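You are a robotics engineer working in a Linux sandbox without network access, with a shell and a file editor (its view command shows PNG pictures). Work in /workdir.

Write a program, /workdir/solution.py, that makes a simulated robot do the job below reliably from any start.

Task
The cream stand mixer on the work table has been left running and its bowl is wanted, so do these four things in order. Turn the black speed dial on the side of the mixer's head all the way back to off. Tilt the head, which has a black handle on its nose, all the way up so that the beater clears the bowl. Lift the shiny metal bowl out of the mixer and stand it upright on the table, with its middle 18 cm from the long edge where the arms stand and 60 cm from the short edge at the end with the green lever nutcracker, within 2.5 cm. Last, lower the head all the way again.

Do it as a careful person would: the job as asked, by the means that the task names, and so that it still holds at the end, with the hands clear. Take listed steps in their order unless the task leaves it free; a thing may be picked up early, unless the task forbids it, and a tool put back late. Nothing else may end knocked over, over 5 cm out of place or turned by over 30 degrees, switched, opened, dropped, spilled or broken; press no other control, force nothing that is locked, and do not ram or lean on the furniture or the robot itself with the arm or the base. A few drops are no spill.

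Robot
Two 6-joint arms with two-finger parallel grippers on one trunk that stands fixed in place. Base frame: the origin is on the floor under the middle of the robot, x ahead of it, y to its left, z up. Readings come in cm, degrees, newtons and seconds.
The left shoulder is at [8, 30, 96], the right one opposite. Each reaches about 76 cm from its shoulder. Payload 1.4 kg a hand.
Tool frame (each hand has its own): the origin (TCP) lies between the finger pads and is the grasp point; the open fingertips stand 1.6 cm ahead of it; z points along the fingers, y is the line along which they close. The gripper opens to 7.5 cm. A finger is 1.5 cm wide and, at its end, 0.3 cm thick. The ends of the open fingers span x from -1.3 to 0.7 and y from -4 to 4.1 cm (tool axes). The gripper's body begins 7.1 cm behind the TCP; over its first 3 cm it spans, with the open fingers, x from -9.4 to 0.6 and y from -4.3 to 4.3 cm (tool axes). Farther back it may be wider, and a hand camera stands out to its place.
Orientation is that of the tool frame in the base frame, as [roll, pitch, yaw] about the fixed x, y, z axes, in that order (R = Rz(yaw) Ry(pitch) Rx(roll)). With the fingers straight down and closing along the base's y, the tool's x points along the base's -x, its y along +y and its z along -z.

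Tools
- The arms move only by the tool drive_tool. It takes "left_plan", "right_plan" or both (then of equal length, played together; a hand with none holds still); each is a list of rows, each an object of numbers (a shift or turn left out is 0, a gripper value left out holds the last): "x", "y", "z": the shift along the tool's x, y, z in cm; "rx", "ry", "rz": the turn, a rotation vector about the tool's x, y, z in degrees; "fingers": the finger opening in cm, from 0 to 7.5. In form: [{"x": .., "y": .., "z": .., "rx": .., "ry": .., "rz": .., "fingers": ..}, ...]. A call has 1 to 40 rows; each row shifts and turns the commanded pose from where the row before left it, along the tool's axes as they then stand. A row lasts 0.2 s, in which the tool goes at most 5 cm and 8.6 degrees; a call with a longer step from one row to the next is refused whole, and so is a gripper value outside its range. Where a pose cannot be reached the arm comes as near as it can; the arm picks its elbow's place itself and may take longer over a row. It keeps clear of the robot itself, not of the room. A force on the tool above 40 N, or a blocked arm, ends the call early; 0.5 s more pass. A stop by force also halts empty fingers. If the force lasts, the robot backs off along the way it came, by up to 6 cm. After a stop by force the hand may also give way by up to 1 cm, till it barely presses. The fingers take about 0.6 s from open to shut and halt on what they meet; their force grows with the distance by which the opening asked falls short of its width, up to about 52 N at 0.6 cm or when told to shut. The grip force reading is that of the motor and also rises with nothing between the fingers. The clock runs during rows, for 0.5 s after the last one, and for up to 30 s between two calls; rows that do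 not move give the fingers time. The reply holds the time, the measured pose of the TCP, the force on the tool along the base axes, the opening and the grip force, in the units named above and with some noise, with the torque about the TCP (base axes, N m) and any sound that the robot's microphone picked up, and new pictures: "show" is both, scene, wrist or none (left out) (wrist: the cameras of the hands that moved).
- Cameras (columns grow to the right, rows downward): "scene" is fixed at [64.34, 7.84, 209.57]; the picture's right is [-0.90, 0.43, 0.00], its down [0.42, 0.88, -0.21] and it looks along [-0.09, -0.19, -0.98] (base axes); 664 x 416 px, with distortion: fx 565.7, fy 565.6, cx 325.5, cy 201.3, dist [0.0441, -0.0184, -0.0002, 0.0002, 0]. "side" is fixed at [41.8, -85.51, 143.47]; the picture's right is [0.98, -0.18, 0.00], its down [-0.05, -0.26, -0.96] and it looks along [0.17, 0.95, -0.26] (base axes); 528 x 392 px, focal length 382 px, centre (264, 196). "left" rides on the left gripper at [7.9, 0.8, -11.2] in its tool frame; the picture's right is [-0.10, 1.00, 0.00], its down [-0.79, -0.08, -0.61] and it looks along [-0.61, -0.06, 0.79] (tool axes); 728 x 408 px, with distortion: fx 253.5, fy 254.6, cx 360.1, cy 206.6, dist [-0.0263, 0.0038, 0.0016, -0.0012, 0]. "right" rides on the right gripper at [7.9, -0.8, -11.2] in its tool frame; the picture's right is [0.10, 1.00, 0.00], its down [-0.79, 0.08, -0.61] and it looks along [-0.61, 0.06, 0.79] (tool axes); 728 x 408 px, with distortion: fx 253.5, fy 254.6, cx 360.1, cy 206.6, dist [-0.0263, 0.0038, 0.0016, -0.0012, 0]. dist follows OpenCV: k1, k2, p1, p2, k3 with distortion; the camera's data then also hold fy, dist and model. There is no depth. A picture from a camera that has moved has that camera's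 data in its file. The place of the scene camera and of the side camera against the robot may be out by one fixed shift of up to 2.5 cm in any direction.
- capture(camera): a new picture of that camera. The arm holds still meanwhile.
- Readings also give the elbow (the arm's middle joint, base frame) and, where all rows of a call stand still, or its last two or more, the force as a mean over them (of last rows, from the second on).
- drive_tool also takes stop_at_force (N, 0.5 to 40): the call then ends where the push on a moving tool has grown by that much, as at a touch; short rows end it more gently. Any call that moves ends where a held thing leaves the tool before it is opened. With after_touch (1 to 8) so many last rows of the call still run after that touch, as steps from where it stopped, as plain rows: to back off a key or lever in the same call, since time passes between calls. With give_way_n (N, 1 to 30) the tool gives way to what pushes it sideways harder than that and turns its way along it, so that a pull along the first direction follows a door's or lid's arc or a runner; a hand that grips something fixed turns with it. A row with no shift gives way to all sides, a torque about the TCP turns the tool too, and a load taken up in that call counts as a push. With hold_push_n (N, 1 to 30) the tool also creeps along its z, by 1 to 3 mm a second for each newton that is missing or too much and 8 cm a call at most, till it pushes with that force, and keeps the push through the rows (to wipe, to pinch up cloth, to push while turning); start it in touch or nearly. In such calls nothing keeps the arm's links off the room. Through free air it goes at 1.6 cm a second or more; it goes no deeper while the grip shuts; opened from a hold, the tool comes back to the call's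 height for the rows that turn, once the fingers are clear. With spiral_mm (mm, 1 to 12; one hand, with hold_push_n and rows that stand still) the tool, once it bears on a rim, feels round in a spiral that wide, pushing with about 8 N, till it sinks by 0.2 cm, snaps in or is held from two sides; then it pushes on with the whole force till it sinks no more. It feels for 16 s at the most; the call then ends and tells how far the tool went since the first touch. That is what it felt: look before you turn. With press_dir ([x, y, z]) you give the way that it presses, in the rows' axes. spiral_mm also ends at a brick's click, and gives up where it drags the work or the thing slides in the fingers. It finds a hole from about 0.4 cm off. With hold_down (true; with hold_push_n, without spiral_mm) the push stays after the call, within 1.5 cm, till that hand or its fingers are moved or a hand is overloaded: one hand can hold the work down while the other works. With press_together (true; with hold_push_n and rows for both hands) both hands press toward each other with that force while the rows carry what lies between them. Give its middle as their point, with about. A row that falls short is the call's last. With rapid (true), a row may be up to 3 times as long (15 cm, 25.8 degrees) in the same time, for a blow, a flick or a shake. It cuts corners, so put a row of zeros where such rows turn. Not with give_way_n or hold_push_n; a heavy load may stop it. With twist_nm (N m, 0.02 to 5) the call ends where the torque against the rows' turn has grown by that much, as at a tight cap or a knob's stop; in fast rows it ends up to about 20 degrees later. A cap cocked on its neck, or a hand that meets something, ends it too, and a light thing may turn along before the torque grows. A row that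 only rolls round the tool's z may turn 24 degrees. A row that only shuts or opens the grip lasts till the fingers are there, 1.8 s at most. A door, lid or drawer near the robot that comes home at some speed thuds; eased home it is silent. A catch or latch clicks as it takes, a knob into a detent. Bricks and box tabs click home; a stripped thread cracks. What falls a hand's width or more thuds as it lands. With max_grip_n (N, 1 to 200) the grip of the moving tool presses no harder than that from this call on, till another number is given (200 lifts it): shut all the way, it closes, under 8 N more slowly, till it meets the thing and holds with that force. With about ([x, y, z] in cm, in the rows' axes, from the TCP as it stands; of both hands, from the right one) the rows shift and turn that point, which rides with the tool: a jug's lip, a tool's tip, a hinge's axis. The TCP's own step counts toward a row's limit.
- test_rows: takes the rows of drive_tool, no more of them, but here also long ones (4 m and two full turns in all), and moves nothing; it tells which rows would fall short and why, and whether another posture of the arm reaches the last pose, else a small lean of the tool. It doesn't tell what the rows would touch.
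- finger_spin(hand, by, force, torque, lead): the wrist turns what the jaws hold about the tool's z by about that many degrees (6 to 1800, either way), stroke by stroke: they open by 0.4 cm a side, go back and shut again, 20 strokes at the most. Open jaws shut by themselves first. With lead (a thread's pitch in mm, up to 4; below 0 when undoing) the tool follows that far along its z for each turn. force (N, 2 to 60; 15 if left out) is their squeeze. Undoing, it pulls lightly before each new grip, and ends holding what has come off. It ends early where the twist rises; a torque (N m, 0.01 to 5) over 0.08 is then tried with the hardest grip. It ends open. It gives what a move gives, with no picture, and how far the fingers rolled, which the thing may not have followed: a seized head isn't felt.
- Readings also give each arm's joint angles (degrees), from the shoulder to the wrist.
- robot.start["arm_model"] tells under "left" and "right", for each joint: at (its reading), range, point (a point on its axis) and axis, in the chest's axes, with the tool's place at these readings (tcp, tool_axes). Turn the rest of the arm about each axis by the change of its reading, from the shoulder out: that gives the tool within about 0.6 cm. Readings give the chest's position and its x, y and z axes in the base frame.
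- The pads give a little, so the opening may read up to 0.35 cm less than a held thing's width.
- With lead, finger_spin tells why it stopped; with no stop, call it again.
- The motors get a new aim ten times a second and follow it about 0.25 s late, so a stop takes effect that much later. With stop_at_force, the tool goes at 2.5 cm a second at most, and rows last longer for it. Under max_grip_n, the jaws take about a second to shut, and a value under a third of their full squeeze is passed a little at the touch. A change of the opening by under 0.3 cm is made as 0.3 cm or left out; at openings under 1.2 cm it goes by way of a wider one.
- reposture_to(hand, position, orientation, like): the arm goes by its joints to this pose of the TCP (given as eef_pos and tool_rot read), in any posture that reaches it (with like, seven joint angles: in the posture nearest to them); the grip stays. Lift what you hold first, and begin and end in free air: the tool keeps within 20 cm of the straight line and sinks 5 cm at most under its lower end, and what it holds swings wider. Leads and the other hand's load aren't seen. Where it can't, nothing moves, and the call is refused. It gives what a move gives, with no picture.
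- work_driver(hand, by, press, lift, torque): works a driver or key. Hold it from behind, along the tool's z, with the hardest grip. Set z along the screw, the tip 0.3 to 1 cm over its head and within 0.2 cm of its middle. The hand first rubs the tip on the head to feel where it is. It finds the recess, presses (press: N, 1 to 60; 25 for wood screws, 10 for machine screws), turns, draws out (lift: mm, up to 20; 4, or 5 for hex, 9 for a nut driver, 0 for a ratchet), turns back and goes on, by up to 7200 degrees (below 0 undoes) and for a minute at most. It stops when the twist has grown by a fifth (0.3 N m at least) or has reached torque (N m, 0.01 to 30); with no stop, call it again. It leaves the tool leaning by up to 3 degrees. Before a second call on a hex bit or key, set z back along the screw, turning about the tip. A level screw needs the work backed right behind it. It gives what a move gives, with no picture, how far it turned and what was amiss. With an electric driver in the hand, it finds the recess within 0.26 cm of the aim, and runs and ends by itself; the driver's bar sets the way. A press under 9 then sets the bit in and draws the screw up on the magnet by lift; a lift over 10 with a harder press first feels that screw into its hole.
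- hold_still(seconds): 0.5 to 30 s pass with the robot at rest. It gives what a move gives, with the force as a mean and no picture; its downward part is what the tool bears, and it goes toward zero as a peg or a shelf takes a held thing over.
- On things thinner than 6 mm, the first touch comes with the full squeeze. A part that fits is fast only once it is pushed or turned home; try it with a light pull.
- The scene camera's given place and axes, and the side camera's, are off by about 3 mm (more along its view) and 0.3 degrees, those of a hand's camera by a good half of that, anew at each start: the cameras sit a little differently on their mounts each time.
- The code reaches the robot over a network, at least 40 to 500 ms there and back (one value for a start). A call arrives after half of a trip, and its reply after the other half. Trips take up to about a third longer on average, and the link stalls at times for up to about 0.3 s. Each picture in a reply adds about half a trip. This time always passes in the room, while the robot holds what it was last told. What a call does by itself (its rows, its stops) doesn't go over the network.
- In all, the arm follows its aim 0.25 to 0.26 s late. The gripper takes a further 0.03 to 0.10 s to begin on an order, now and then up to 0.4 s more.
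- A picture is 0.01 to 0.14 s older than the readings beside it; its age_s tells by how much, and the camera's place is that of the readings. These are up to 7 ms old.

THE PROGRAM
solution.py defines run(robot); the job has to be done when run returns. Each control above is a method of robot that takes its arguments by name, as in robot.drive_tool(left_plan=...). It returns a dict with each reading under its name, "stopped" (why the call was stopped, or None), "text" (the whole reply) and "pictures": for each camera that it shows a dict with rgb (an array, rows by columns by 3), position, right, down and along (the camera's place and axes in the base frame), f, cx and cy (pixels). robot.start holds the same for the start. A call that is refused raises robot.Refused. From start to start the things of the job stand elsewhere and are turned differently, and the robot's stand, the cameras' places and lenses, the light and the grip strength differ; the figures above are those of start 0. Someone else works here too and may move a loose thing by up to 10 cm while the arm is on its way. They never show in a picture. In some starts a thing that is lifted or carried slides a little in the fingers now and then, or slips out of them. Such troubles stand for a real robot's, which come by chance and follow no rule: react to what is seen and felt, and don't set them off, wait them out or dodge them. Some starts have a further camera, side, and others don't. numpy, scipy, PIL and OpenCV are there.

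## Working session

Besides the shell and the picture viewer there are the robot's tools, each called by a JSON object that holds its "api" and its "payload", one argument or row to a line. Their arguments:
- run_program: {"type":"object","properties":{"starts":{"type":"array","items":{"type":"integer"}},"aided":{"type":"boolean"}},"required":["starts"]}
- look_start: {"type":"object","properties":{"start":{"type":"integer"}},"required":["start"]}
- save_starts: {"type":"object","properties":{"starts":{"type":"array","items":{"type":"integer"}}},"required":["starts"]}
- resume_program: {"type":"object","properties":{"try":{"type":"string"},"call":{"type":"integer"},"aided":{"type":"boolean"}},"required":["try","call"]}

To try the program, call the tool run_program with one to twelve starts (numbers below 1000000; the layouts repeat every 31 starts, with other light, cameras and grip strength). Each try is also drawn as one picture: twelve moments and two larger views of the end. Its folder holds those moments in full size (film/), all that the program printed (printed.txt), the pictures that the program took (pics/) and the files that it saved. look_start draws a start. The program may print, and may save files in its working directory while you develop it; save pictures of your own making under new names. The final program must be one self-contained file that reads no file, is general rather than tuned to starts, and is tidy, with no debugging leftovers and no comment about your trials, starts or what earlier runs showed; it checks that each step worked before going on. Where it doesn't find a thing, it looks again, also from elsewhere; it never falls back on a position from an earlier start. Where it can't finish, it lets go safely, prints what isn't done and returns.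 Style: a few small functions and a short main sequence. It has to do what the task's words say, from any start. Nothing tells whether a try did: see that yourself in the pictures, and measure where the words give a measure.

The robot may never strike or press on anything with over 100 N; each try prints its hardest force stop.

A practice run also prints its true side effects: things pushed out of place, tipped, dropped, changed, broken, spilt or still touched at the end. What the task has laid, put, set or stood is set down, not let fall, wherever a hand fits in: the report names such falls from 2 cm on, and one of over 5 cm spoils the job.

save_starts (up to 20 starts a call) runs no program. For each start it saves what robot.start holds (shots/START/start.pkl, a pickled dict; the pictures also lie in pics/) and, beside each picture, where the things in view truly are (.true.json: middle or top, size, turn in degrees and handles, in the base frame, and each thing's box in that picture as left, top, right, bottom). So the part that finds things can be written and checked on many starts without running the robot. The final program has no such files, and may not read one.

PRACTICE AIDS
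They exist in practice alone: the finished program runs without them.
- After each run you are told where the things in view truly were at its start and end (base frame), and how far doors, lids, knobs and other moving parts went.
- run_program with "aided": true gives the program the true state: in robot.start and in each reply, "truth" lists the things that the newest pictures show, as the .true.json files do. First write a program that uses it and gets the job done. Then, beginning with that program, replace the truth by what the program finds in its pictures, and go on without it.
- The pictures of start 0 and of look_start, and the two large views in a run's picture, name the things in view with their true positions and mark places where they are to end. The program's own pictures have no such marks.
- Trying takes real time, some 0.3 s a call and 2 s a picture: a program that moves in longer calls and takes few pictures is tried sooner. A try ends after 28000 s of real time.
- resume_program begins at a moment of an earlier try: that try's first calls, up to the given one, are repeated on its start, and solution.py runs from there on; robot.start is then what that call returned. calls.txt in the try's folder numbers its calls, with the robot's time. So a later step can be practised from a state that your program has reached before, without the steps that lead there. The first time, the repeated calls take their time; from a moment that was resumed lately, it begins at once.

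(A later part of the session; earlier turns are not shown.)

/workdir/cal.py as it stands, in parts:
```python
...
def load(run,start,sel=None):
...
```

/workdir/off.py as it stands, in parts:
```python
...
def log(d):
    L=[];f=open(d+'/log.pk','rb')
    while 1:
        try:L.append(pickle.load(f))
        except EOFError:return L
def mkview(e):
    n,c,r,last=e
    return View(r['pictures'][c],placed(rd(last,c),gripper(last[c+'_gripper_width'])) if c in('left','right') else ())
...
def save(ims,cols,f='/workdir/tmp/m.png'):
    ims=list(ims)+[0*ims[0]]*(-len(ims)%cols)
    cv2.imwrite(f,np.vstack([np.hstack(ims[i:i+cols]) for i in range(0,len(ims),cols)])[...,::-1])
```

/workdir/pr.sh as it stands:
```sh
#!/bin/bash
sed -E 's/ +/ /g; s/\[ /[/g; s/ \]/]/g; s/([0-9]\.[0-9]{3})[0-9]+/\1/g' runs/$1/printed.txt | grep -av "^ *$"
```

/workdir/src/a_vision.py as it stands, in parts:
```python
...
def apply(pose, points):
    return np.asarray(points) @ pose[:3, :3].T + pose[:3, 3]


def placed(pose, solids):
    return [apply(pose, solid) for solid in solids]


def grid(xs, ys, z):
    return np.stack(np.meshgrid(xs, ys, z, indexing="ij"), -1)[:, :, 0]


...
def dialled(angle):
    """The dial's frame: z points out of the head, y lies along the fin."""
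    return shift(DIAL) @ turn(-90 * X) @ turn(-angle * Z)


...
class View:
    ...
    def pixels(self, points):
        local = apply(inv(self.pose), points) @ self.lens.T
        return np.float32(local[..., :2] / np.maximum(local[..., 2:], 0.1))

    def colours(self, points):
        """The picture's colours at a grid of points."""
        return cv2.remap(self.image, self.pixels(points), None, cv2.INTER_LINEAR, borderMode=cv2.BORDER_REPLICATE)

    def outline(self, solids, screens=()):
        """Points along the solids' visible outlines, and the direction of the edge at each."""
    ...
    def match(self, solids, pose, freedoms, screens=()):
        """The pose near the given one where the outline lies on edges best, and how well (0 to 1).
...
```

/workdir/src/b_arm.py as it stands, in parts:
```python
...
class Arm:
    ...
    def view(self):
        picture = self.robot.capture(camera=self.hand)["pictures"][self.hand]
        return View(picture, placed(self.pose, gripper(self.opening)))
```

```bash
cd /workdir && ./pr.sh 009_start2
```

```text
start head -0.0; dial 60.0; goal [23.76 -25.03 0.]
 match 22 [63.3 -15.3 81.8] d [-0.3 -0.3 1.8] [0. 0. 0.1] fit 0.309
 [1] l 5 at [39.7 29.7 88.5] err [0. -0. 0.] [0 0 0] F [0 0 0] w 0.0 q [0 27 93 60 90 0] 
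 [2] l 7 at [31.3 41.1 111.7] err [0.3 0.1 -0.3] [0 0 0] F [3 1 4] w 0.0 q [-29 -5 78 84 72 -37] 
 [3] pic left head -0.0; dial 60.0
 match 22 [65.1 -13.2 79.] d [1.8 2.1 -2.8] [1. 0.6 1.1] fit 0.279
GOAL [23.23 -24.84 -0.]
 [4] r 11 at [39.3 -29.9 88.4] err [0. 0. 0.] [0 0 0] F [0 0 -1] w 5.51 q [0 27 94 61 90 0] 
 [5] r 15 at [59.9 -40.3 110.5] err [-0.3 0.1 -0.1] [0 0 0] F [-7 4 -1] w 5.51 q [-27 26 90 -25 18 -31] 
 [6] r 16 at [62.8 -37.7 111.3] err [-0.2 -0.1 0.7] [0 0 0] F [-1 0 3] w 5.51 q [-22 27 92 -30 23 -59] 
 [7] pic right head -0.0; dial 60.0
 match 22 [65. -14.7 78.2] d [1.7 0.7 -3.6] [-0.7 1.7 0.4] fit 0.314
 match 1 [76.9 -25.2 106.8] d [0. 0. 0.] [-1.2 -1.2 0.] fit 0.188
DIAL 58.295
 [8] r 20 at [63.6 -38.8 107.4] err [-0.1 0.1 0.4] [0 0 0] F [-4 2 0] w 5.51 q [-23 33 84 -23 21 -34] 
 [9] pic right head -0.0; dial 60.0
 match 22 [65. -14.9 78.3] d [-0. -0.3 0.1] [-0.3 -0. 0.3] fit 0.24
 [10] r 24 at [68. -34.5 107.6] err [-0.2 -0.1 0.5] [0 -1 0] F [-5 2 -2] w 5.51 q [-17 40 74 -21 27 -32] 
 [11] pic right head -0.0; dial 60.0
 match 22 [65.1 -14.8 78.3] d [0.1 0.1 0.1] [-0.3 -0.2 -0.] fit 0.285
 [12] r 27 at [68.9 -33.5 107.3] err [-0.2 -0.1 0.5] [0 -1 0] F [-4 1 0] w 5.51 q [-16 41 71 -20 29 -33] 
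 [13] r 28 at [71.4 -31. 107.1] err [-0.2 -0.2 0.4] [0 -1 0] F [-12 2 -3] w 5.51 q [-12 46 64 -17 32 -32] 
 [14] pic right head -0.0; dial 60.0
 match 22 [65.1 -14.8 78.3] d [0. 0. 0.] [-0.2 -0.1 -0.3] fit 0.248
TCP [0.13 -0.16 -0.09]
 [15] r 31 at [71.3 -30.9 106.9] err [0.2 -0.2 -0.5] [0 0 0] F [11 -4 1] w 5.51 q [-12 46 64 -16 32 -33] 
 [16] r 32 at [71.3 -30.9 107.] err [0.1 -0.2 -1.1] [0 1 0] F [5 -1 -2] w 5.51 q [-12 45 64 -16 33 -33] 
 [17] r 35 at [71.4 -30.9 107.2] err [0.2 -0.3 -1.] [0 1 -1] F [2 -1 0] w 3.17 q [-12 45 64 -16 34 -33] 
 [18] pic right head -0.0; dial 60.0
 match 22 [65. -14.8 78.3] d [-0.1 -0. -0.] [-0.1 -0. 0.2] fit 0.253
TCP [0.12 -0.2 0.02]
 [19] r 42 at [71.4 -31. 107.3] err [0.1 -0.2 -0.2] [2 2 -1] F [0 0 0] w 3.13 q [-11 43 78 -26 34 -106] heard: click
 [20] r 43 at [71.3 -30.8 107.5] err [0. 0. -0.1] [0 1 0] F [-2 1 0] w 5.54 q [-11 43 78 -26 34 -108] 
 [21] r 44 at [64.8 -38.1 107.4] err [0.5 -0.1 -0.5] [0 1 0] F [9 -3 0] w 5.54 q [-21 34 93 -31 24 -110] 
 [22] r 46 at [65.6 -36.4 107.1] err [0. -0.1 -0.6] [0 0 0] F [2 -2 -2] w 5.54 q [-19 33 88 -26 26 -65] 
 [23] pic right head -0.0
 match 22 [64.9 -14.6 78.3] d [-0.1 0.3 -0.] [0.6 0.5 -0.3] fit 0.283
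 match 1 [76.9 -25. 106.9] d [0. 0. 0.] [-0.3 -0.3 0.] fit 0.076
DIAL 59.618
 [24] r 50 at [50.7 -27.2 108.] err [0.3 -0.2 0.2] [0 0 0] F [0 1 -1] w 5.54 q [-6 -4 140 -43 48 -91] 
 [25] pic right head -0.0
 match 22 [64.8 -15.2 77.3] d [-0.1 -0.6 -1.1] [-1. 0.7 0.5] fit 0.267
 [26] r 52 at [49.8 -17.7 104.4] err [0.3 -0.1 0.3] [0 0 0] F [2 -1 3] w 5.54 q [7 16 147 -85 52 -82] 
 [27] pic right head -0.0
 match 22 [65.5 -15.4 77.8] d [0.7 -0.2 0.5] [-0.2 -0.6 -0.4] fit 0.369
 [28] r 54 at [54.4 -13.3 106.] err [-0. -0.2 0.3] [0 0 0] F [-6 -2 1] w 5.54 q [14 22 133 -80 59 -82] 
 [29] pic right head -0.0
 match 22 [65.5 -15.5 78.1] d [-0. -0.2 0.3] [-0.4 0.1 -0.2] fit 0.321
 [30] r 57 at [55.3 -12.6 106.] err [-0. -0.3 -0.] [0 0 0] F [-3 -1 3] w 5.54 q [14 23 130 -77 60 -83] 
 [31] r 58 at [55.2 -12.2 106.] err [0.2 -0.2 -0.9] [0 1 0] F [3 0 -2] w 5.54 q [15 23 130 -77 60 -83] 
 [32] r 59 at [57.7 -10. 107.] err [-0. -0.2 0.4] [0 0 0] F [-1 -2 -2] w 5.54 q [17 26 122 -72 62 -84] 
 [33] pic right head -0.0
 match 22 [65.9 -15.6 78.5] d [0.4 -0. 0.4] [0. -0.8 -0.2] fit 0.299
TCP [0.16 0.29 0.01]
 [34] r 61 at [57.7 -10. 107.] err [0.4 -0.1 -0.6] [0 1 0] F [2 0 -3] w 5.54 q [17 26 122 -72 63 -84] 
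 [35] r 62 at [57.6 -10. 107.2] err [0.5 -0.1 -0.7] [0 1 0] F [4 0 -1] w 5.54 q [17 26 122 -72 63 -84] 
 [36] r 64 at [57.6 -9.9 107.] err [0.5 -0. -0.9] [-1 1 0] F [2 2 0] w 1.58 q [18 26 122 -72 63 -85] 
 [37] pic right head 0.0
 match 22 [65.8 -16.1 78.5] d [-0.1 -0.5 0.] [-0.9 0.2 -0.5] fit 0.329
TCP [0.02 0.23 0.01]
 [38] r 67 at [57.8 -10.2 107.3] err [0.6 0.8 -7.5] [-5 11 2] F [-7 -2 -8] w 1.51 q [17 24 122 -66 64 -84] 
felt 6 0.527
 [39] r 68 at [57.8 -10.2 107.4] err [1.3 1.4 -10.2] [-6 16 2] F [-9 -3 -10] w 1.51 q [17 24 122 -66 64 -84] 
felt 9 0.878
 [40] r 68 at [57.9 -10.4 107.9] err [2.3 1.8 -12.6] [-7 21 3] F [-14 -3 -13] w 1.51 q [17 24 122 -66 64 -84] 
felt 12 1.780
 [41] r 69 at [58.2 -10.8 110.2] err [3.6 2.1 -13.1] [-7 23 3] F [6 2 -14] w 1.51 q [17 22 120 -66 65 -84] 
felt 15 6.185
 [42] r 74 at [67.2 -21.1 128.6] err [-1.6 1.4 -2.5] [-1 9 5] F [-28 -3 -12] w 1.48 q [3 34 40 14 60 -38] 
felt 50.868
 [43] pic left head 50.0
 match 13 [57.8 -6.4 103.5] d [0. -0. 0.4] [0.5 0.5 0.] fit 0.217
TILT 50.742
 [44] r 76 at [67.2 -21.1 128.7] err [-1.5 3.5 -4.2] [-1 12 9] F [-17 0 -6] w 1.44 q [3 34 39 14 59 -38] 
felt 10 50.989
 [45] pic left head 50.0; bowl [0.2 -0.1 4.] yaw -1.0 tilt 0
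 match 13 [57.8 -6.4 103.5] d [0. -0. 0.4] [0.6 0.6 0.] fit 0.198
TILT 50.816
 [46] r 79 at [67.4 -21.2 128.6] err [-1.1 5.6 -6.] [-1 15 13] F [-22 1 -11] w 1.44 q [3 34 40 12 60 -38] 
felt 14 51.182
 [47] pic left head 50.0; bowl [0.2 -0.3 4.] yaw -1.0 tilt 0
 match 13 [57.8 -6.4 103.5] d [0. -0. 0.4] [0.5 0.6 0.] fit 0.198
TILT 50.778
 [48] r 82 at [67.6 -21.4 128.8] err [-0.5 7.5 -7.6] [-1 18 17] F [-30 2 -19] w 1.44 q [2 34 40 12 60 -38] 
felt 18 51.732
 [49] pic left head 50.0; bowl [0.2 -0.3 4.] yaw -1.0 tilt 0
 match 13 [57.8 -6.4 103.7] d [0. -0. 0.6] [0.7 0.8 0.] fit 0.195
TILT 51.040
 [50] r 84 at [67.8 -21.9 129.1] err [0.4 9. -9.1] [-1 20 20] F [-9 7 -4] w 1.48 q [2 34 40 11 60 -38] 
felt 22 52.951
 [51] pic left head 50.0; bowl [0.3 -0.3 4.4] yaw -1.0 tilt 1
 match 13 [57.9 -6.4 104.] d [0. -0. 0.9] [1.2 1.2 0.] fit 0.181
TILT 51.672
 [52] r 86 at [68.2 -22.3 129.1] err [1.5 10.7 -10.7] [-1 22 23] F [-16 9 -10] w 1.48 q [2 34 40 9 60 -39] 
felt 26 53.907
 [53] pic left head 50.0; bowl [0.3 -0.3 4.5] yaw -1.0 tilt 1
 match 13 [57.9 -6.4 104.3] d [0.1 -0.1 1.2] [1.6 1.7 0.] fit 0.186
TILT 52.302
 [54] r 91 at [67.4 -20.9 128.4] err [-0.8 1.4 -0.7] [0 2 3] F [-11 0 -6] w 1.4 q [2 33 41 11 58 -38] 
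 [55] r 92 at [67.8 -21.8 129.3] err [-0.5 0.5 0.1] [0 1 1] F [-5 2 -3] w 5.47 q [2 34 40 10 60 -38] 
 [56] r 93 at [60.1 -27.5 127.7] err [0.3 0. -0.5] [0 1 0] F [8 1 6] w 5.47 q [-6 10 78 -4 53 -38] 
 [57] pic left head 50.0; bowl [0.2 -0.3 4.] yaw -1.0 tilt 0
 match 13 [57.8 -6.4 103.7] d [0. -0. 0.6] [0.7 0.8 0.] fit 0.212
TILT 51.043
 [58] r 98 at [48.4 -32.2 101.2] err [-0.2 0. -0.1] [0 0 0] F [-1 0 0] w 5.47 q [-18 7 106 26 39 -43] 
 [59] pic left head 50.0; bowl [0.2 -0.3 4.] yaw -1.0 tilt 0
 match 7 [67.1 -15.9 82.4] d [1.9 -2.6 -0.6] [-1.4 0.2 -5.3] fit 0.197
BOWL [-3.2 0.55 3.47] [1.02 0.83 -5.36]
 [60] r 101 at [50.4 -30.4 100.1] err [-0.1 0.1 0.3] [0 0 0] F [2 -2 2] w 5.47 q [-14 10 105 21 41 -39] 
 [61] pic right head 50.0; bowl [0.2 -0.3 4.] yaw -1.0 tilt 0
 match 22 [63.8 -13.4 78.1] d [-1.9 2.7 -0.4] [2.6 1.2 1.3] fit 0.257
 [62] r 105 at [53.6 -24.9 96.8] err [0.2 -0. 0.7] [0 -1 0] F [-2 -1 2] w 5.47 q [-6 16 107 6 45 -29] 
 [63] pic right head 50.0; bowl [0.2 -0.3 4.] yaw -1.0 tilt 0
 match 22 [64.2 -13.7 78.1] d [0.4 -0.3 -0.] [-0.4 -0.1 -0.3] fit 0.247
 [64] r 107 at [54.1 -24.4 95.6] err [-0.3 -0. 0.1] [0 0 0] F [-5 1 -1] w 5.47 q [-5 18 106 6 46 -29] 
 [65] r 109 at [56.2 -22.2 93.8] err [-0.3 -0.1 -0.] [0 0 0] F [-6 0 0] w 5.47 q [-2 24 103 1 49 -26] 
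 [66] pic right head 50.0; bowl [0.2 -0.3 4.] yaw -1.0 tilt 0
 match 22 [64.5 -13.8 78.2] d [0.3 -0.1 0.1] [-0.1 -0.1 -0.1] fit 0.242
TCP [0.37 0.24 -0.14]
 [67] r 112 at [56.6 -22.2 94.1] err [-0.2 -0.2 0.2] [0 0 0] F [-5 0 0] w 5.47 q [-2 24 103 1 49 -26] 
 [68] r 113 at [56.6 -22.2 94.] err [-0.2 -0.2 0.2] [0 0 0] F [-5 -1 0] w 0.86 q [-2 24 102 1 49 -26] 
 [69] pic right head 50.0; bowl [0.2 -0.3 4.] yaw -1.0 tilt 0
 match 22 [64.5 -13.8 78.2] d [-0. -0. 0.] [0. 0. 0.1] fit 0.275
TCP [0.03 -0.03 0.05]
 [70] r 117 at [56.7 -22.2 95.4] err [-1.4 -0.5 -5.1] [-1 9 -2] F [-2 0 -7] w 0.86 q [-2 24 100 5 49 -26] 
 [71] pic left head 50.0; bowl [0.4 0.1 4.5] yaw -1.0 tilt 5
 match 7 [66.6 -16.1 82.7] d [1.4 -2.8 -2.4] [-3.6 3.3 -10.2] fit 0.219
BOWL [-2.95 1.08 3.76] [4.67 0.15 -10.26]
 [72] r 121 at [55.5 -22. 96.8] err [-1.6 -0.6 -5.1] [-2 11 -4] F [-5 1 -8] w 0.86 q [-4 24 98 9 38 -30] 
 [73] pic left head 50.0; bowl [3.1 0.7 6.2] yaw 7.0 tilt 3
 match 7 [62.1 -11.4 85.5] d [-3.1 1.9 0.4] [0.1 2.7 -5.6] fit 0.233
BOWL [3.6 0.76 6.42] [1.65 -1.96 -5.65]
 [74] r 124 at [59.4 -24.5 96.5] err [-1.1 -0.7 -4.8] [-2 10 -5] F [-12 4 -8] w 0.86 q [-8 34 83 18 32 -40] 
 [75] pic left head 50.0; bowl [-0.6 -0.1 6.] yaw 12.0 tilt 0
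 match 7 [65.8 -13.5 85.2] d [0.6 -0.2 0.2] [0.1 -0.3 2.1] fit 0.181
BOWL [-0.54 -0.29 6.27] [-0.27 0.14 2.12]
 [76] r 129 at [54.9 -10.5 94.4] err [-1.6 -1.2 -6.5] [-4 12 -2] F [6 0 -9] w 0.86 q [11 27 100 -2 47 -23] 
 [77] pic left head 50.0; bowl [12.6 -6.8 3.7] yaw 12.0 tilt 3
 match 7 [60.6 -0.3 82.8] d [-1.4 -1. -2.5] [-2.8 2.2 0.4] fit 0.234
BOWL [12.29 -6.27 3.58] [3.51 0.37 0.3]
 [78] r 134 at [59.1 9.1 94.2] err [-1.9 -1.7 -7.9] [-8 12 -1] F [-13 -8 -6] w 0.86 q [31 51 62 4 64 -13] 
 [79] pic left head 50.0; bowl [23.9 -23.4 3.4] yaw 13.0 tilt 2
 match 7 [64.8 19.9 82.4] d [-0.8 -0.8 -3.2] [-1.3 -0.7 3.1] fit 0.228
BOWL [23.2 -23.66 2.84] [0.57 1.41 3.11]
 [80] r 137 at [59.6 9.7 92.9] err [-1.9 -1.7 -7.7] [-8 12 -1] F [6 4 -3] w 0.86 q [32 52 63 1 68 -11] 
 [81] pic left head 50.0; bowl [23.4 -24.3 2.] yaw 10.0 tilt 1
 match 7 [65.8 20. 80.9] d [0.2 -0.7 -0.2] [-1.2 0.8 -4.6] fit 0.201
BOWL [22.56 -24.48 1.36] [1.34 0.32 -4.66]
 [82] r 140 at [59.5 10. 90.7] err [-2.2 -1.2 -7.8] [-8 13 -1] F [6 2 -4] w 0.86 q [31 55 64 -3 63 -11] 
 [83] pic left head 50.0; bowl [25.1 -24.4 0.2] yaw 14.0 tilt 1
 match 7 [64.9 21.5 79.] d [-0.6 0.7 -0.1] [1. -0. 2.7] fit 0.237
BOWL [24.17 -24.9 -0.6] [-0.66 -0.66 2.71]
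 [84] pic right head 50.0; bowl [25. -24.4 0.2] yaw 14.0 tilt 1
 [85] r 145 at [59.3 10. 90.2] err [-0.2 -0.1 0.2] [0 0 0] F [1 0 0] w 0.86 q [31 55 65 -4 63 -12] 
 [86] pic left head 50.0; bowl [25. -24.3 0.] yaw 14.0 tilt 1
 match 7 [65. 21.6 79.] d [-0.6 0.8 -0.6] [1.4 -1. 2.1] fit 0.232
BOWL [24.2 -25.05 -0.6] [-1.7 -0.27 2.16]
 [87] r 148 at [59.3 10. 90.2] err [-0.2 -0. 0.2] [0 0 0] F [-4 -2 0] w 5.47 q [31 55 65 -4 63 -11] 
 [88] r 149 at [55.3 2.2 93.4] err [0.3 0.2 -0.5] [0 1 0] F [8 3 -1] w 5.47 q [26 36 90 -9 58 -14] 
 [89] pic left head 50.0; bowl [25.1 -24.4 -0.] yaw 14.0 tilt 0
 match 7 [64.8 21.6 78.9] d [-0.7 0.8 -0.6] [0.5 -1.1 4.5] fit 0.275
BOWL [24.29 -24.89 -0.66] [-1.02 0.46 4.54]
 [90] r 155 at [49.5 -24.4 116.7] err [0.3 0.1 -0.4] [0 1 0] F [4 0 2] w 5.47 q [-9 -8 118 -23 36 -26] 
 [91] r 156 at [59.3 -25.5 127.] err [-0.2 -0.3 0.1] [0 0 0] F [-7 0 -4] w 5.47 q [-4 8 83 -10 52 -32] 
 [92] pic right head 50.0; bowl [25.1 -24.4 -0.] yaw 14.0 tilt 0
 match 22 [64.2 -16.8 77.3] d [-0.3 -3. -0.9] [-2.7 0.6 -2.4] fit 0.313
 [93] r 159 at [64.6 -22.3 127.2] err [-0.2 0.1 0.1] [0 0 0] F [-9 -1 -6] w 5.47 q [2 21 64 -1 60 -37] 
 [94] pic right head 50.0; bowl [25.1 -24.4 -0.] yaw 14.0 tilt 0
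 match 22 [64.8 -16.7 77.6] d [0.6 0.2 0.2] [0.6 -1.3 1.1] fit 0.284
 [95] r 160 at [65.3 -22.1 127.1] err [-0.2 0.2 -0.1] [0 1 0] F [0 -1 1] w 5.47 q [2 23 63 -2 59 -36] 
 [96] r 161 at [68.1 -20.1 127.5] err [-0.3 0. 0.1] [0 0 0] F [-13 -2 -9] w 5.47 q [4 32 49 2 62 -36] 
 [97] pic right head 50.0; bowl [25.1 -24.4 -0.] yaw 14.0 tilt 0
 match 22 [64.9 -17.5 77.9] d [0.1 -0.8 0.3] [-0.5 -0.5 0.2] fit 0.312
TCP [0.36 0.65 0.42]
 [98] r 163 at [68. -20.3 127.4] err [0.6 0.5 -1.5] [0 2 0] F [-3 0 -4] w 5.47 q [4 32 49 3 61 -37] 
 [99] r 164 at [67.8 -20.7 128.4] err [0.6 0.4 -1.3] [0 1 0] F [0 2 -1] w 5.47 q [3 32 48 3 61 -37] 
 [100] r 165 at [67.9 -20.7 128.] err [0.4 0.3 -0.6] [0 0 0] F [10 2 5] w 5.47 q [3 32 48 3 60 -37] 
 [101] r 167 at [67.9 -20.8 127.9] err [0.4 0.2 -0.7] [-1 0 0] F [5 0 0] w 1.51 q [3 32 49 3 60 -38] 
 [102] pic right head 49.9; bowl [25.1 -24.4 -0.] yaw 14.0 tilt 0
 match 22 [65.2 -17.5 77.9] d [0.3 0. -0.] [0.3 -0.3 -0.2] fit 0.32
TCP [0.16 0.23 0.04]
 [103] r 170 at [67.2 -19.5 127.] err [0.8 -2.5 2.6] [-2 -6 -4] F [9 -4 6] w 1.51 q [4 28 58 -4 59 -41] 
felt 6 47.978
 [104] r 170 at [67. -19.2 126.8] err [1. -3.6 3.9] [-2 -9 -6] F [9 -5 7] w 1.51 q [4 28 58 -4 59 -41] 
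felt 9 47.214
 [105] r 171 at [66.4 -18.5 126.2] err [0.9 -4.4 4.7] [-2 -10 -8] F [1 -9 4] w 1.48 q [5 27 60 -2 59 -41] 
felt 12 45.262
 [106] r 176 at [56.7 -10.1 106.6] err [0.1 0.6 6.] [2 -10 0] F [6 4 8] w 1.19 q [17 26 125 -74 62 -86] heard: click
felt 0.472
 [107] pic left head -0.0; bowl [25.1 -24.4 -0.] yaw 14.0 tilt 0
 match 13 [65.2 -13.3 78.9] d [0.1 -0.1 -0.1] [-0.1 -0.1 -0.] fit 0.349
TILT -0.198
 [108] r 179 at [56.6 -10. 106.5] err [0.5 0.4 9.7] [3 -17 0] F [8 3 10] w 1.15 q [17 26 125 -74 62 -86] 
felt 10 0.129
 [109] pic left head -0.0; bowl [25.1 -24.4 -0.] yaw 14.0 tilt 0
 match 13 [65.2 -13.3 78.9] d [0.1 -0.1 -0.1] [-0.1 -0.1 -0.] fit 0.35
TILT -0.202
 [110] r 182 at [56.6 -10. 106.8] err [-0. 0. 0.3] [0 -1 0] F [2 1 -2] w 1.15 q [18 26 125 -75 62 -86] 
 [111] r 183 at [56.6 -9.9 106.8] err [-0. 0.1 0.3] [0 -1 0] F [1 0 2] w 5.44 q [18 26 125 -75 62 -86] 
 [112] r 185 at [50.2 -17. 103.6] err [0.3 0.1 -0.9] [0 1 0] F [4 1 -3] w 5.44 q [8 18 146 -85 53 -85] 
 [113] pic left head -0.0; bowl [25.1 -24.4 -0.] yaw 14.0 tilt 0
 match 13 [65.2 -13.3 78.9] d [0.1 -0.1 -0.1] [-0.1 -0.1 -0.] fit 0.355
TILT -0.196
```

View /workdir/runs/009_start2/film.png

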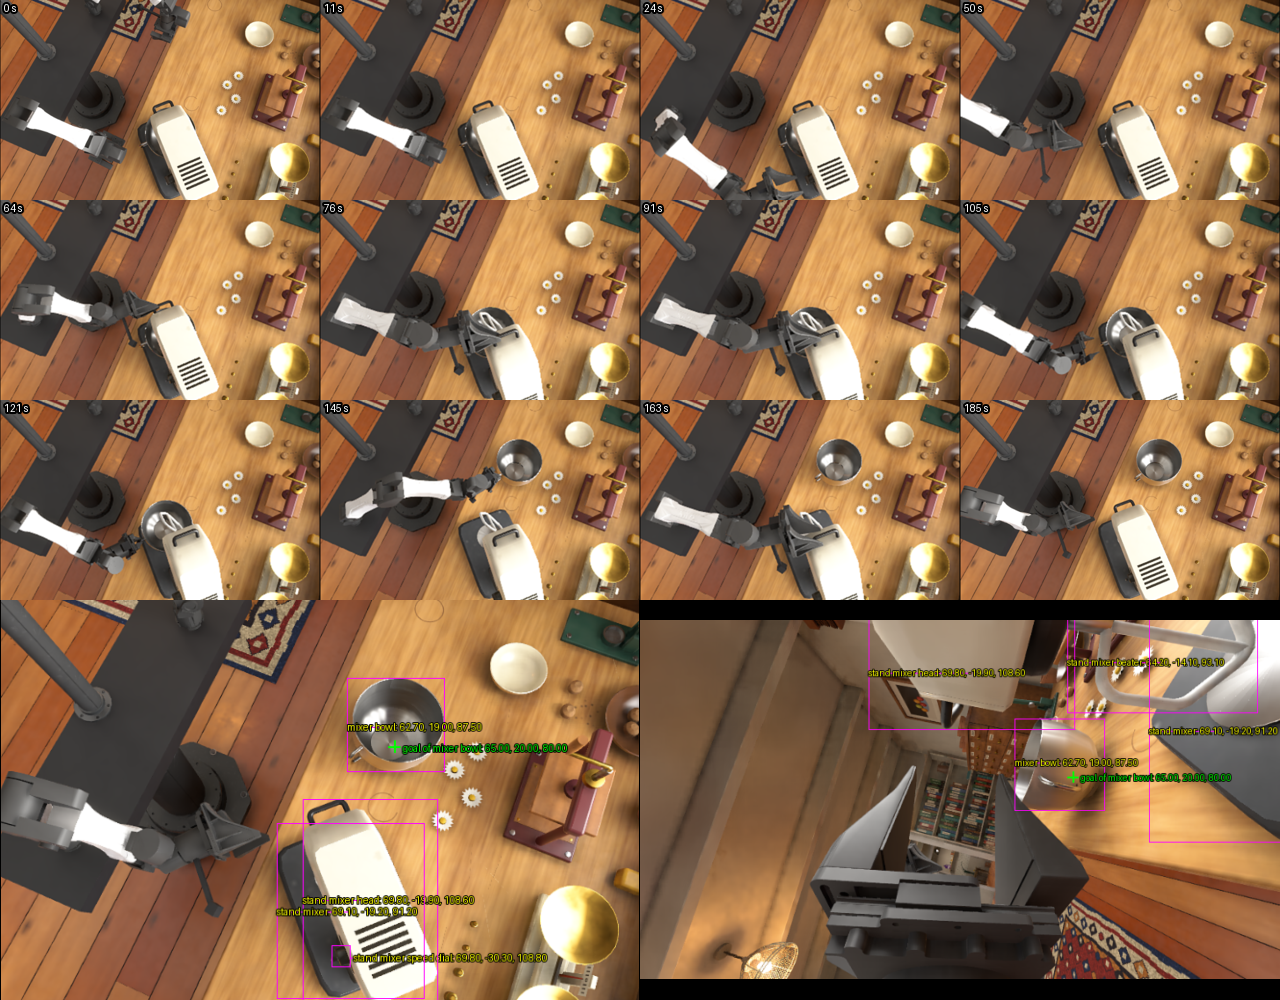

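```bash
cd /workdir && cat >> off.py <<'E'
def matches(d):
    L=[];f=open(d+'/match.pk','rb')
    while 1:
        try:L.append(pickle.load(f))
        except EOFError:return L
def crop(v,solids,centre,half,size=360,plain=False,gamma=1):
    s=size/(2*half);c=v.pixels(centre)
    A=np.float32([[s,0,size/2-s*c[0]],[0,s,size/2-s*c[1]]])
    im=cv2.warpAffine((255*np.clip((v.image**2-4)/255,0,1)**gamma).astype(np.uint8),A,(size,size),flags=cv2.INTER_CUBIC)
    if not plain:
        for p in v.pixels(v.outline(solids)[0]): cv2.circle(im,tuple(np.round(A@[*p,1]).astype(int).tolist()),0,(0,255,0))
    return im
E
cat > t9.py <<'E'
from off import *
d='runs/009_start2';L={e[0]:e for e in log(d) if e[0]};ims=[]
for n,solids,pose,a,k,F,sc in matches(d):
    if len(solids)==1:
        v=mkview(L[n]);ims+=[crop(v,placed(F,solids),apply(F,7*Z),50,plain=p,gamma=.6) for p in(1,0)]
    if len(solids)==7 and n in(59,73,79,89):
        v=mkview(L[n]);ims+=[crop(v,placed(F,solids),apply(F,8*Z),80,plain=p) for p in(1,0)]
save(ims,4)
E
python3 t9.py
```

```text
(no output)
```

View /workdir/tmp/m.png

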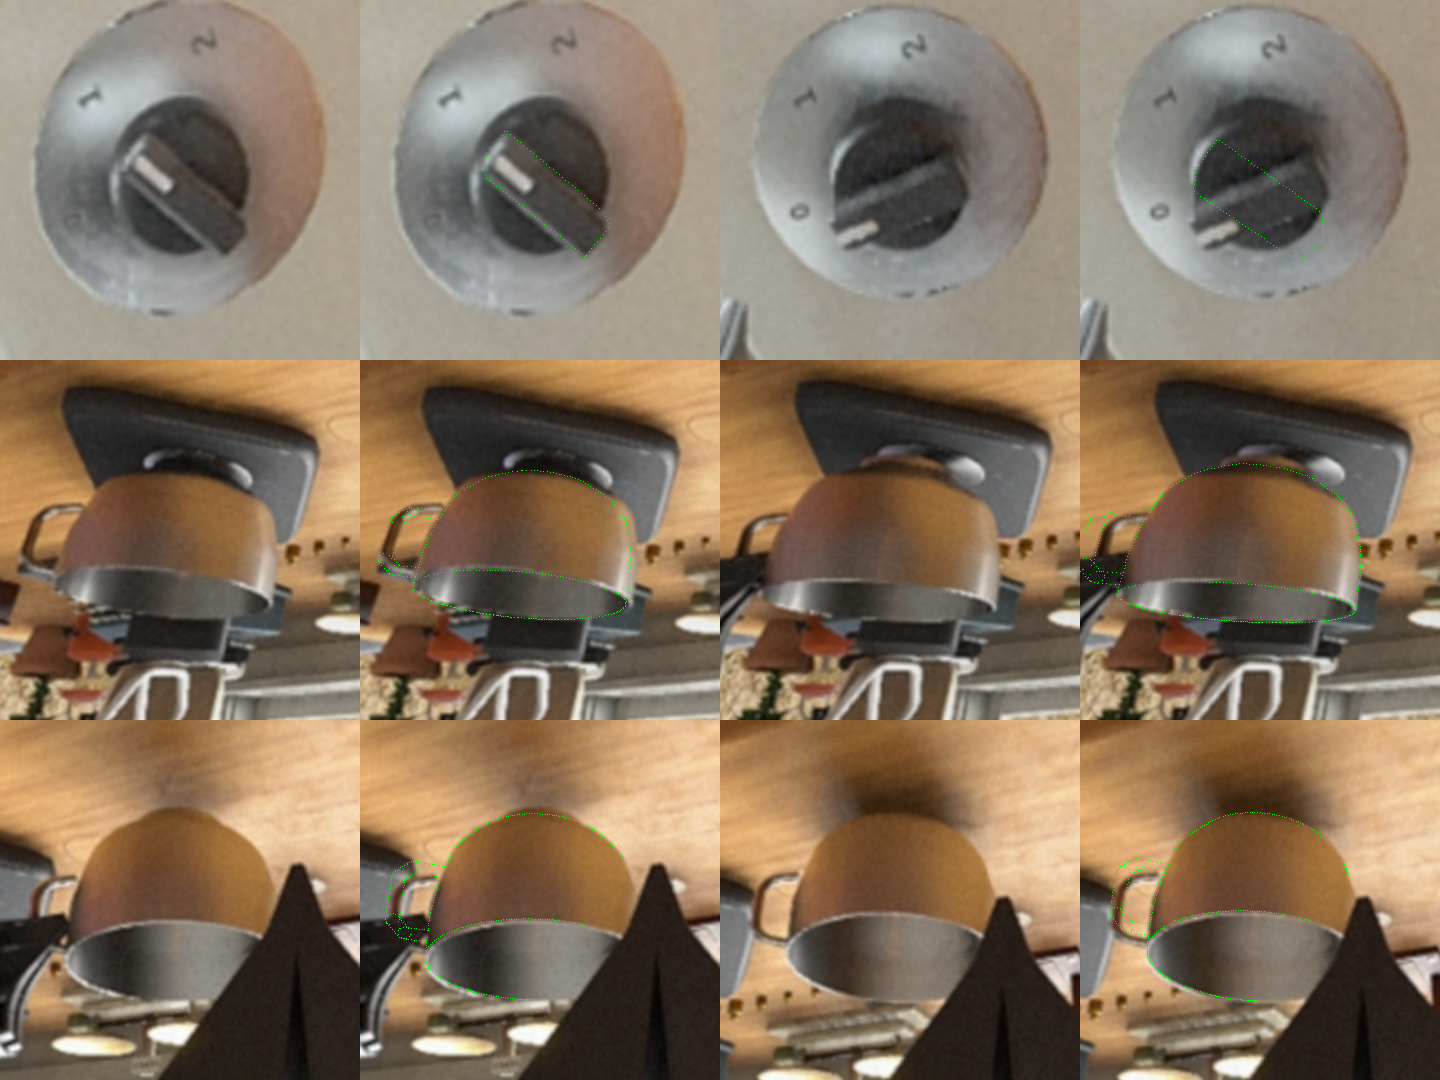

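```bash
cd /workdir && cat >> src/c_find.py <<'E'


def read_dial(view, mixer):
    """The dial's angle from off, by the white pointer on its black fin."""
    x, y, _ = np.moveaxis(grid(np.arange(-7, 8) / 20, np.arange(-27, 28) / 20, 0), -1, 0)
    pattern = cv2.GaussianBlur(np.float32((abs(x) < 0.13) & (abs(y + 0.8) < 0.42)), (0, 0), 1.2)
    field = grid(np.arange(-14, 15) / 20, np.arange(-34, 35) / 20, 8.85)
    likeness, angle = max((cv2.matchTemplate(view.colours(apply(mixer @ dialled(angle), field)).sum(2), pattern,
                                             cv2.TM_CCOEFF_NORMED).max(), angle) for angle in range(-15, 136))
    return angle, likeness
E
cat > t9.py <<'E'
from off import *
d='runs/009_start2';L={e[0]:e for e in log(d) if e[0]};ims=[]
for n,solids,pose,a,k,F,sc in matches(d):
    if len(solids)==22 and 6<n<30:
        v=mkview(L[n]);print(n,read_dial(v,F))
    if len(solids)==7 and n in(89,):
        v=mkview(L[n]);ims+=[crop(v,placed(F,solids),apply(F,[0,9,9]),40,500,plain=p) for p in(1,0)]
save(ims,2)
E
python3 t9.py
```

```text
7 (57, np.float32(0.8911822))
9 (57, np.float32(0.75033814))
11 (57, np.float32(0.65814865))
14 (-15, np.float32(0.5694177))
18 (-14, np.float32(0.57360476))
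23 (0, np.float32(0.7759106))
25 (61, np.float32(0.3762777))
27 (41, np.float32(0.42438498))
29 (135, np.float32(0.0))
```

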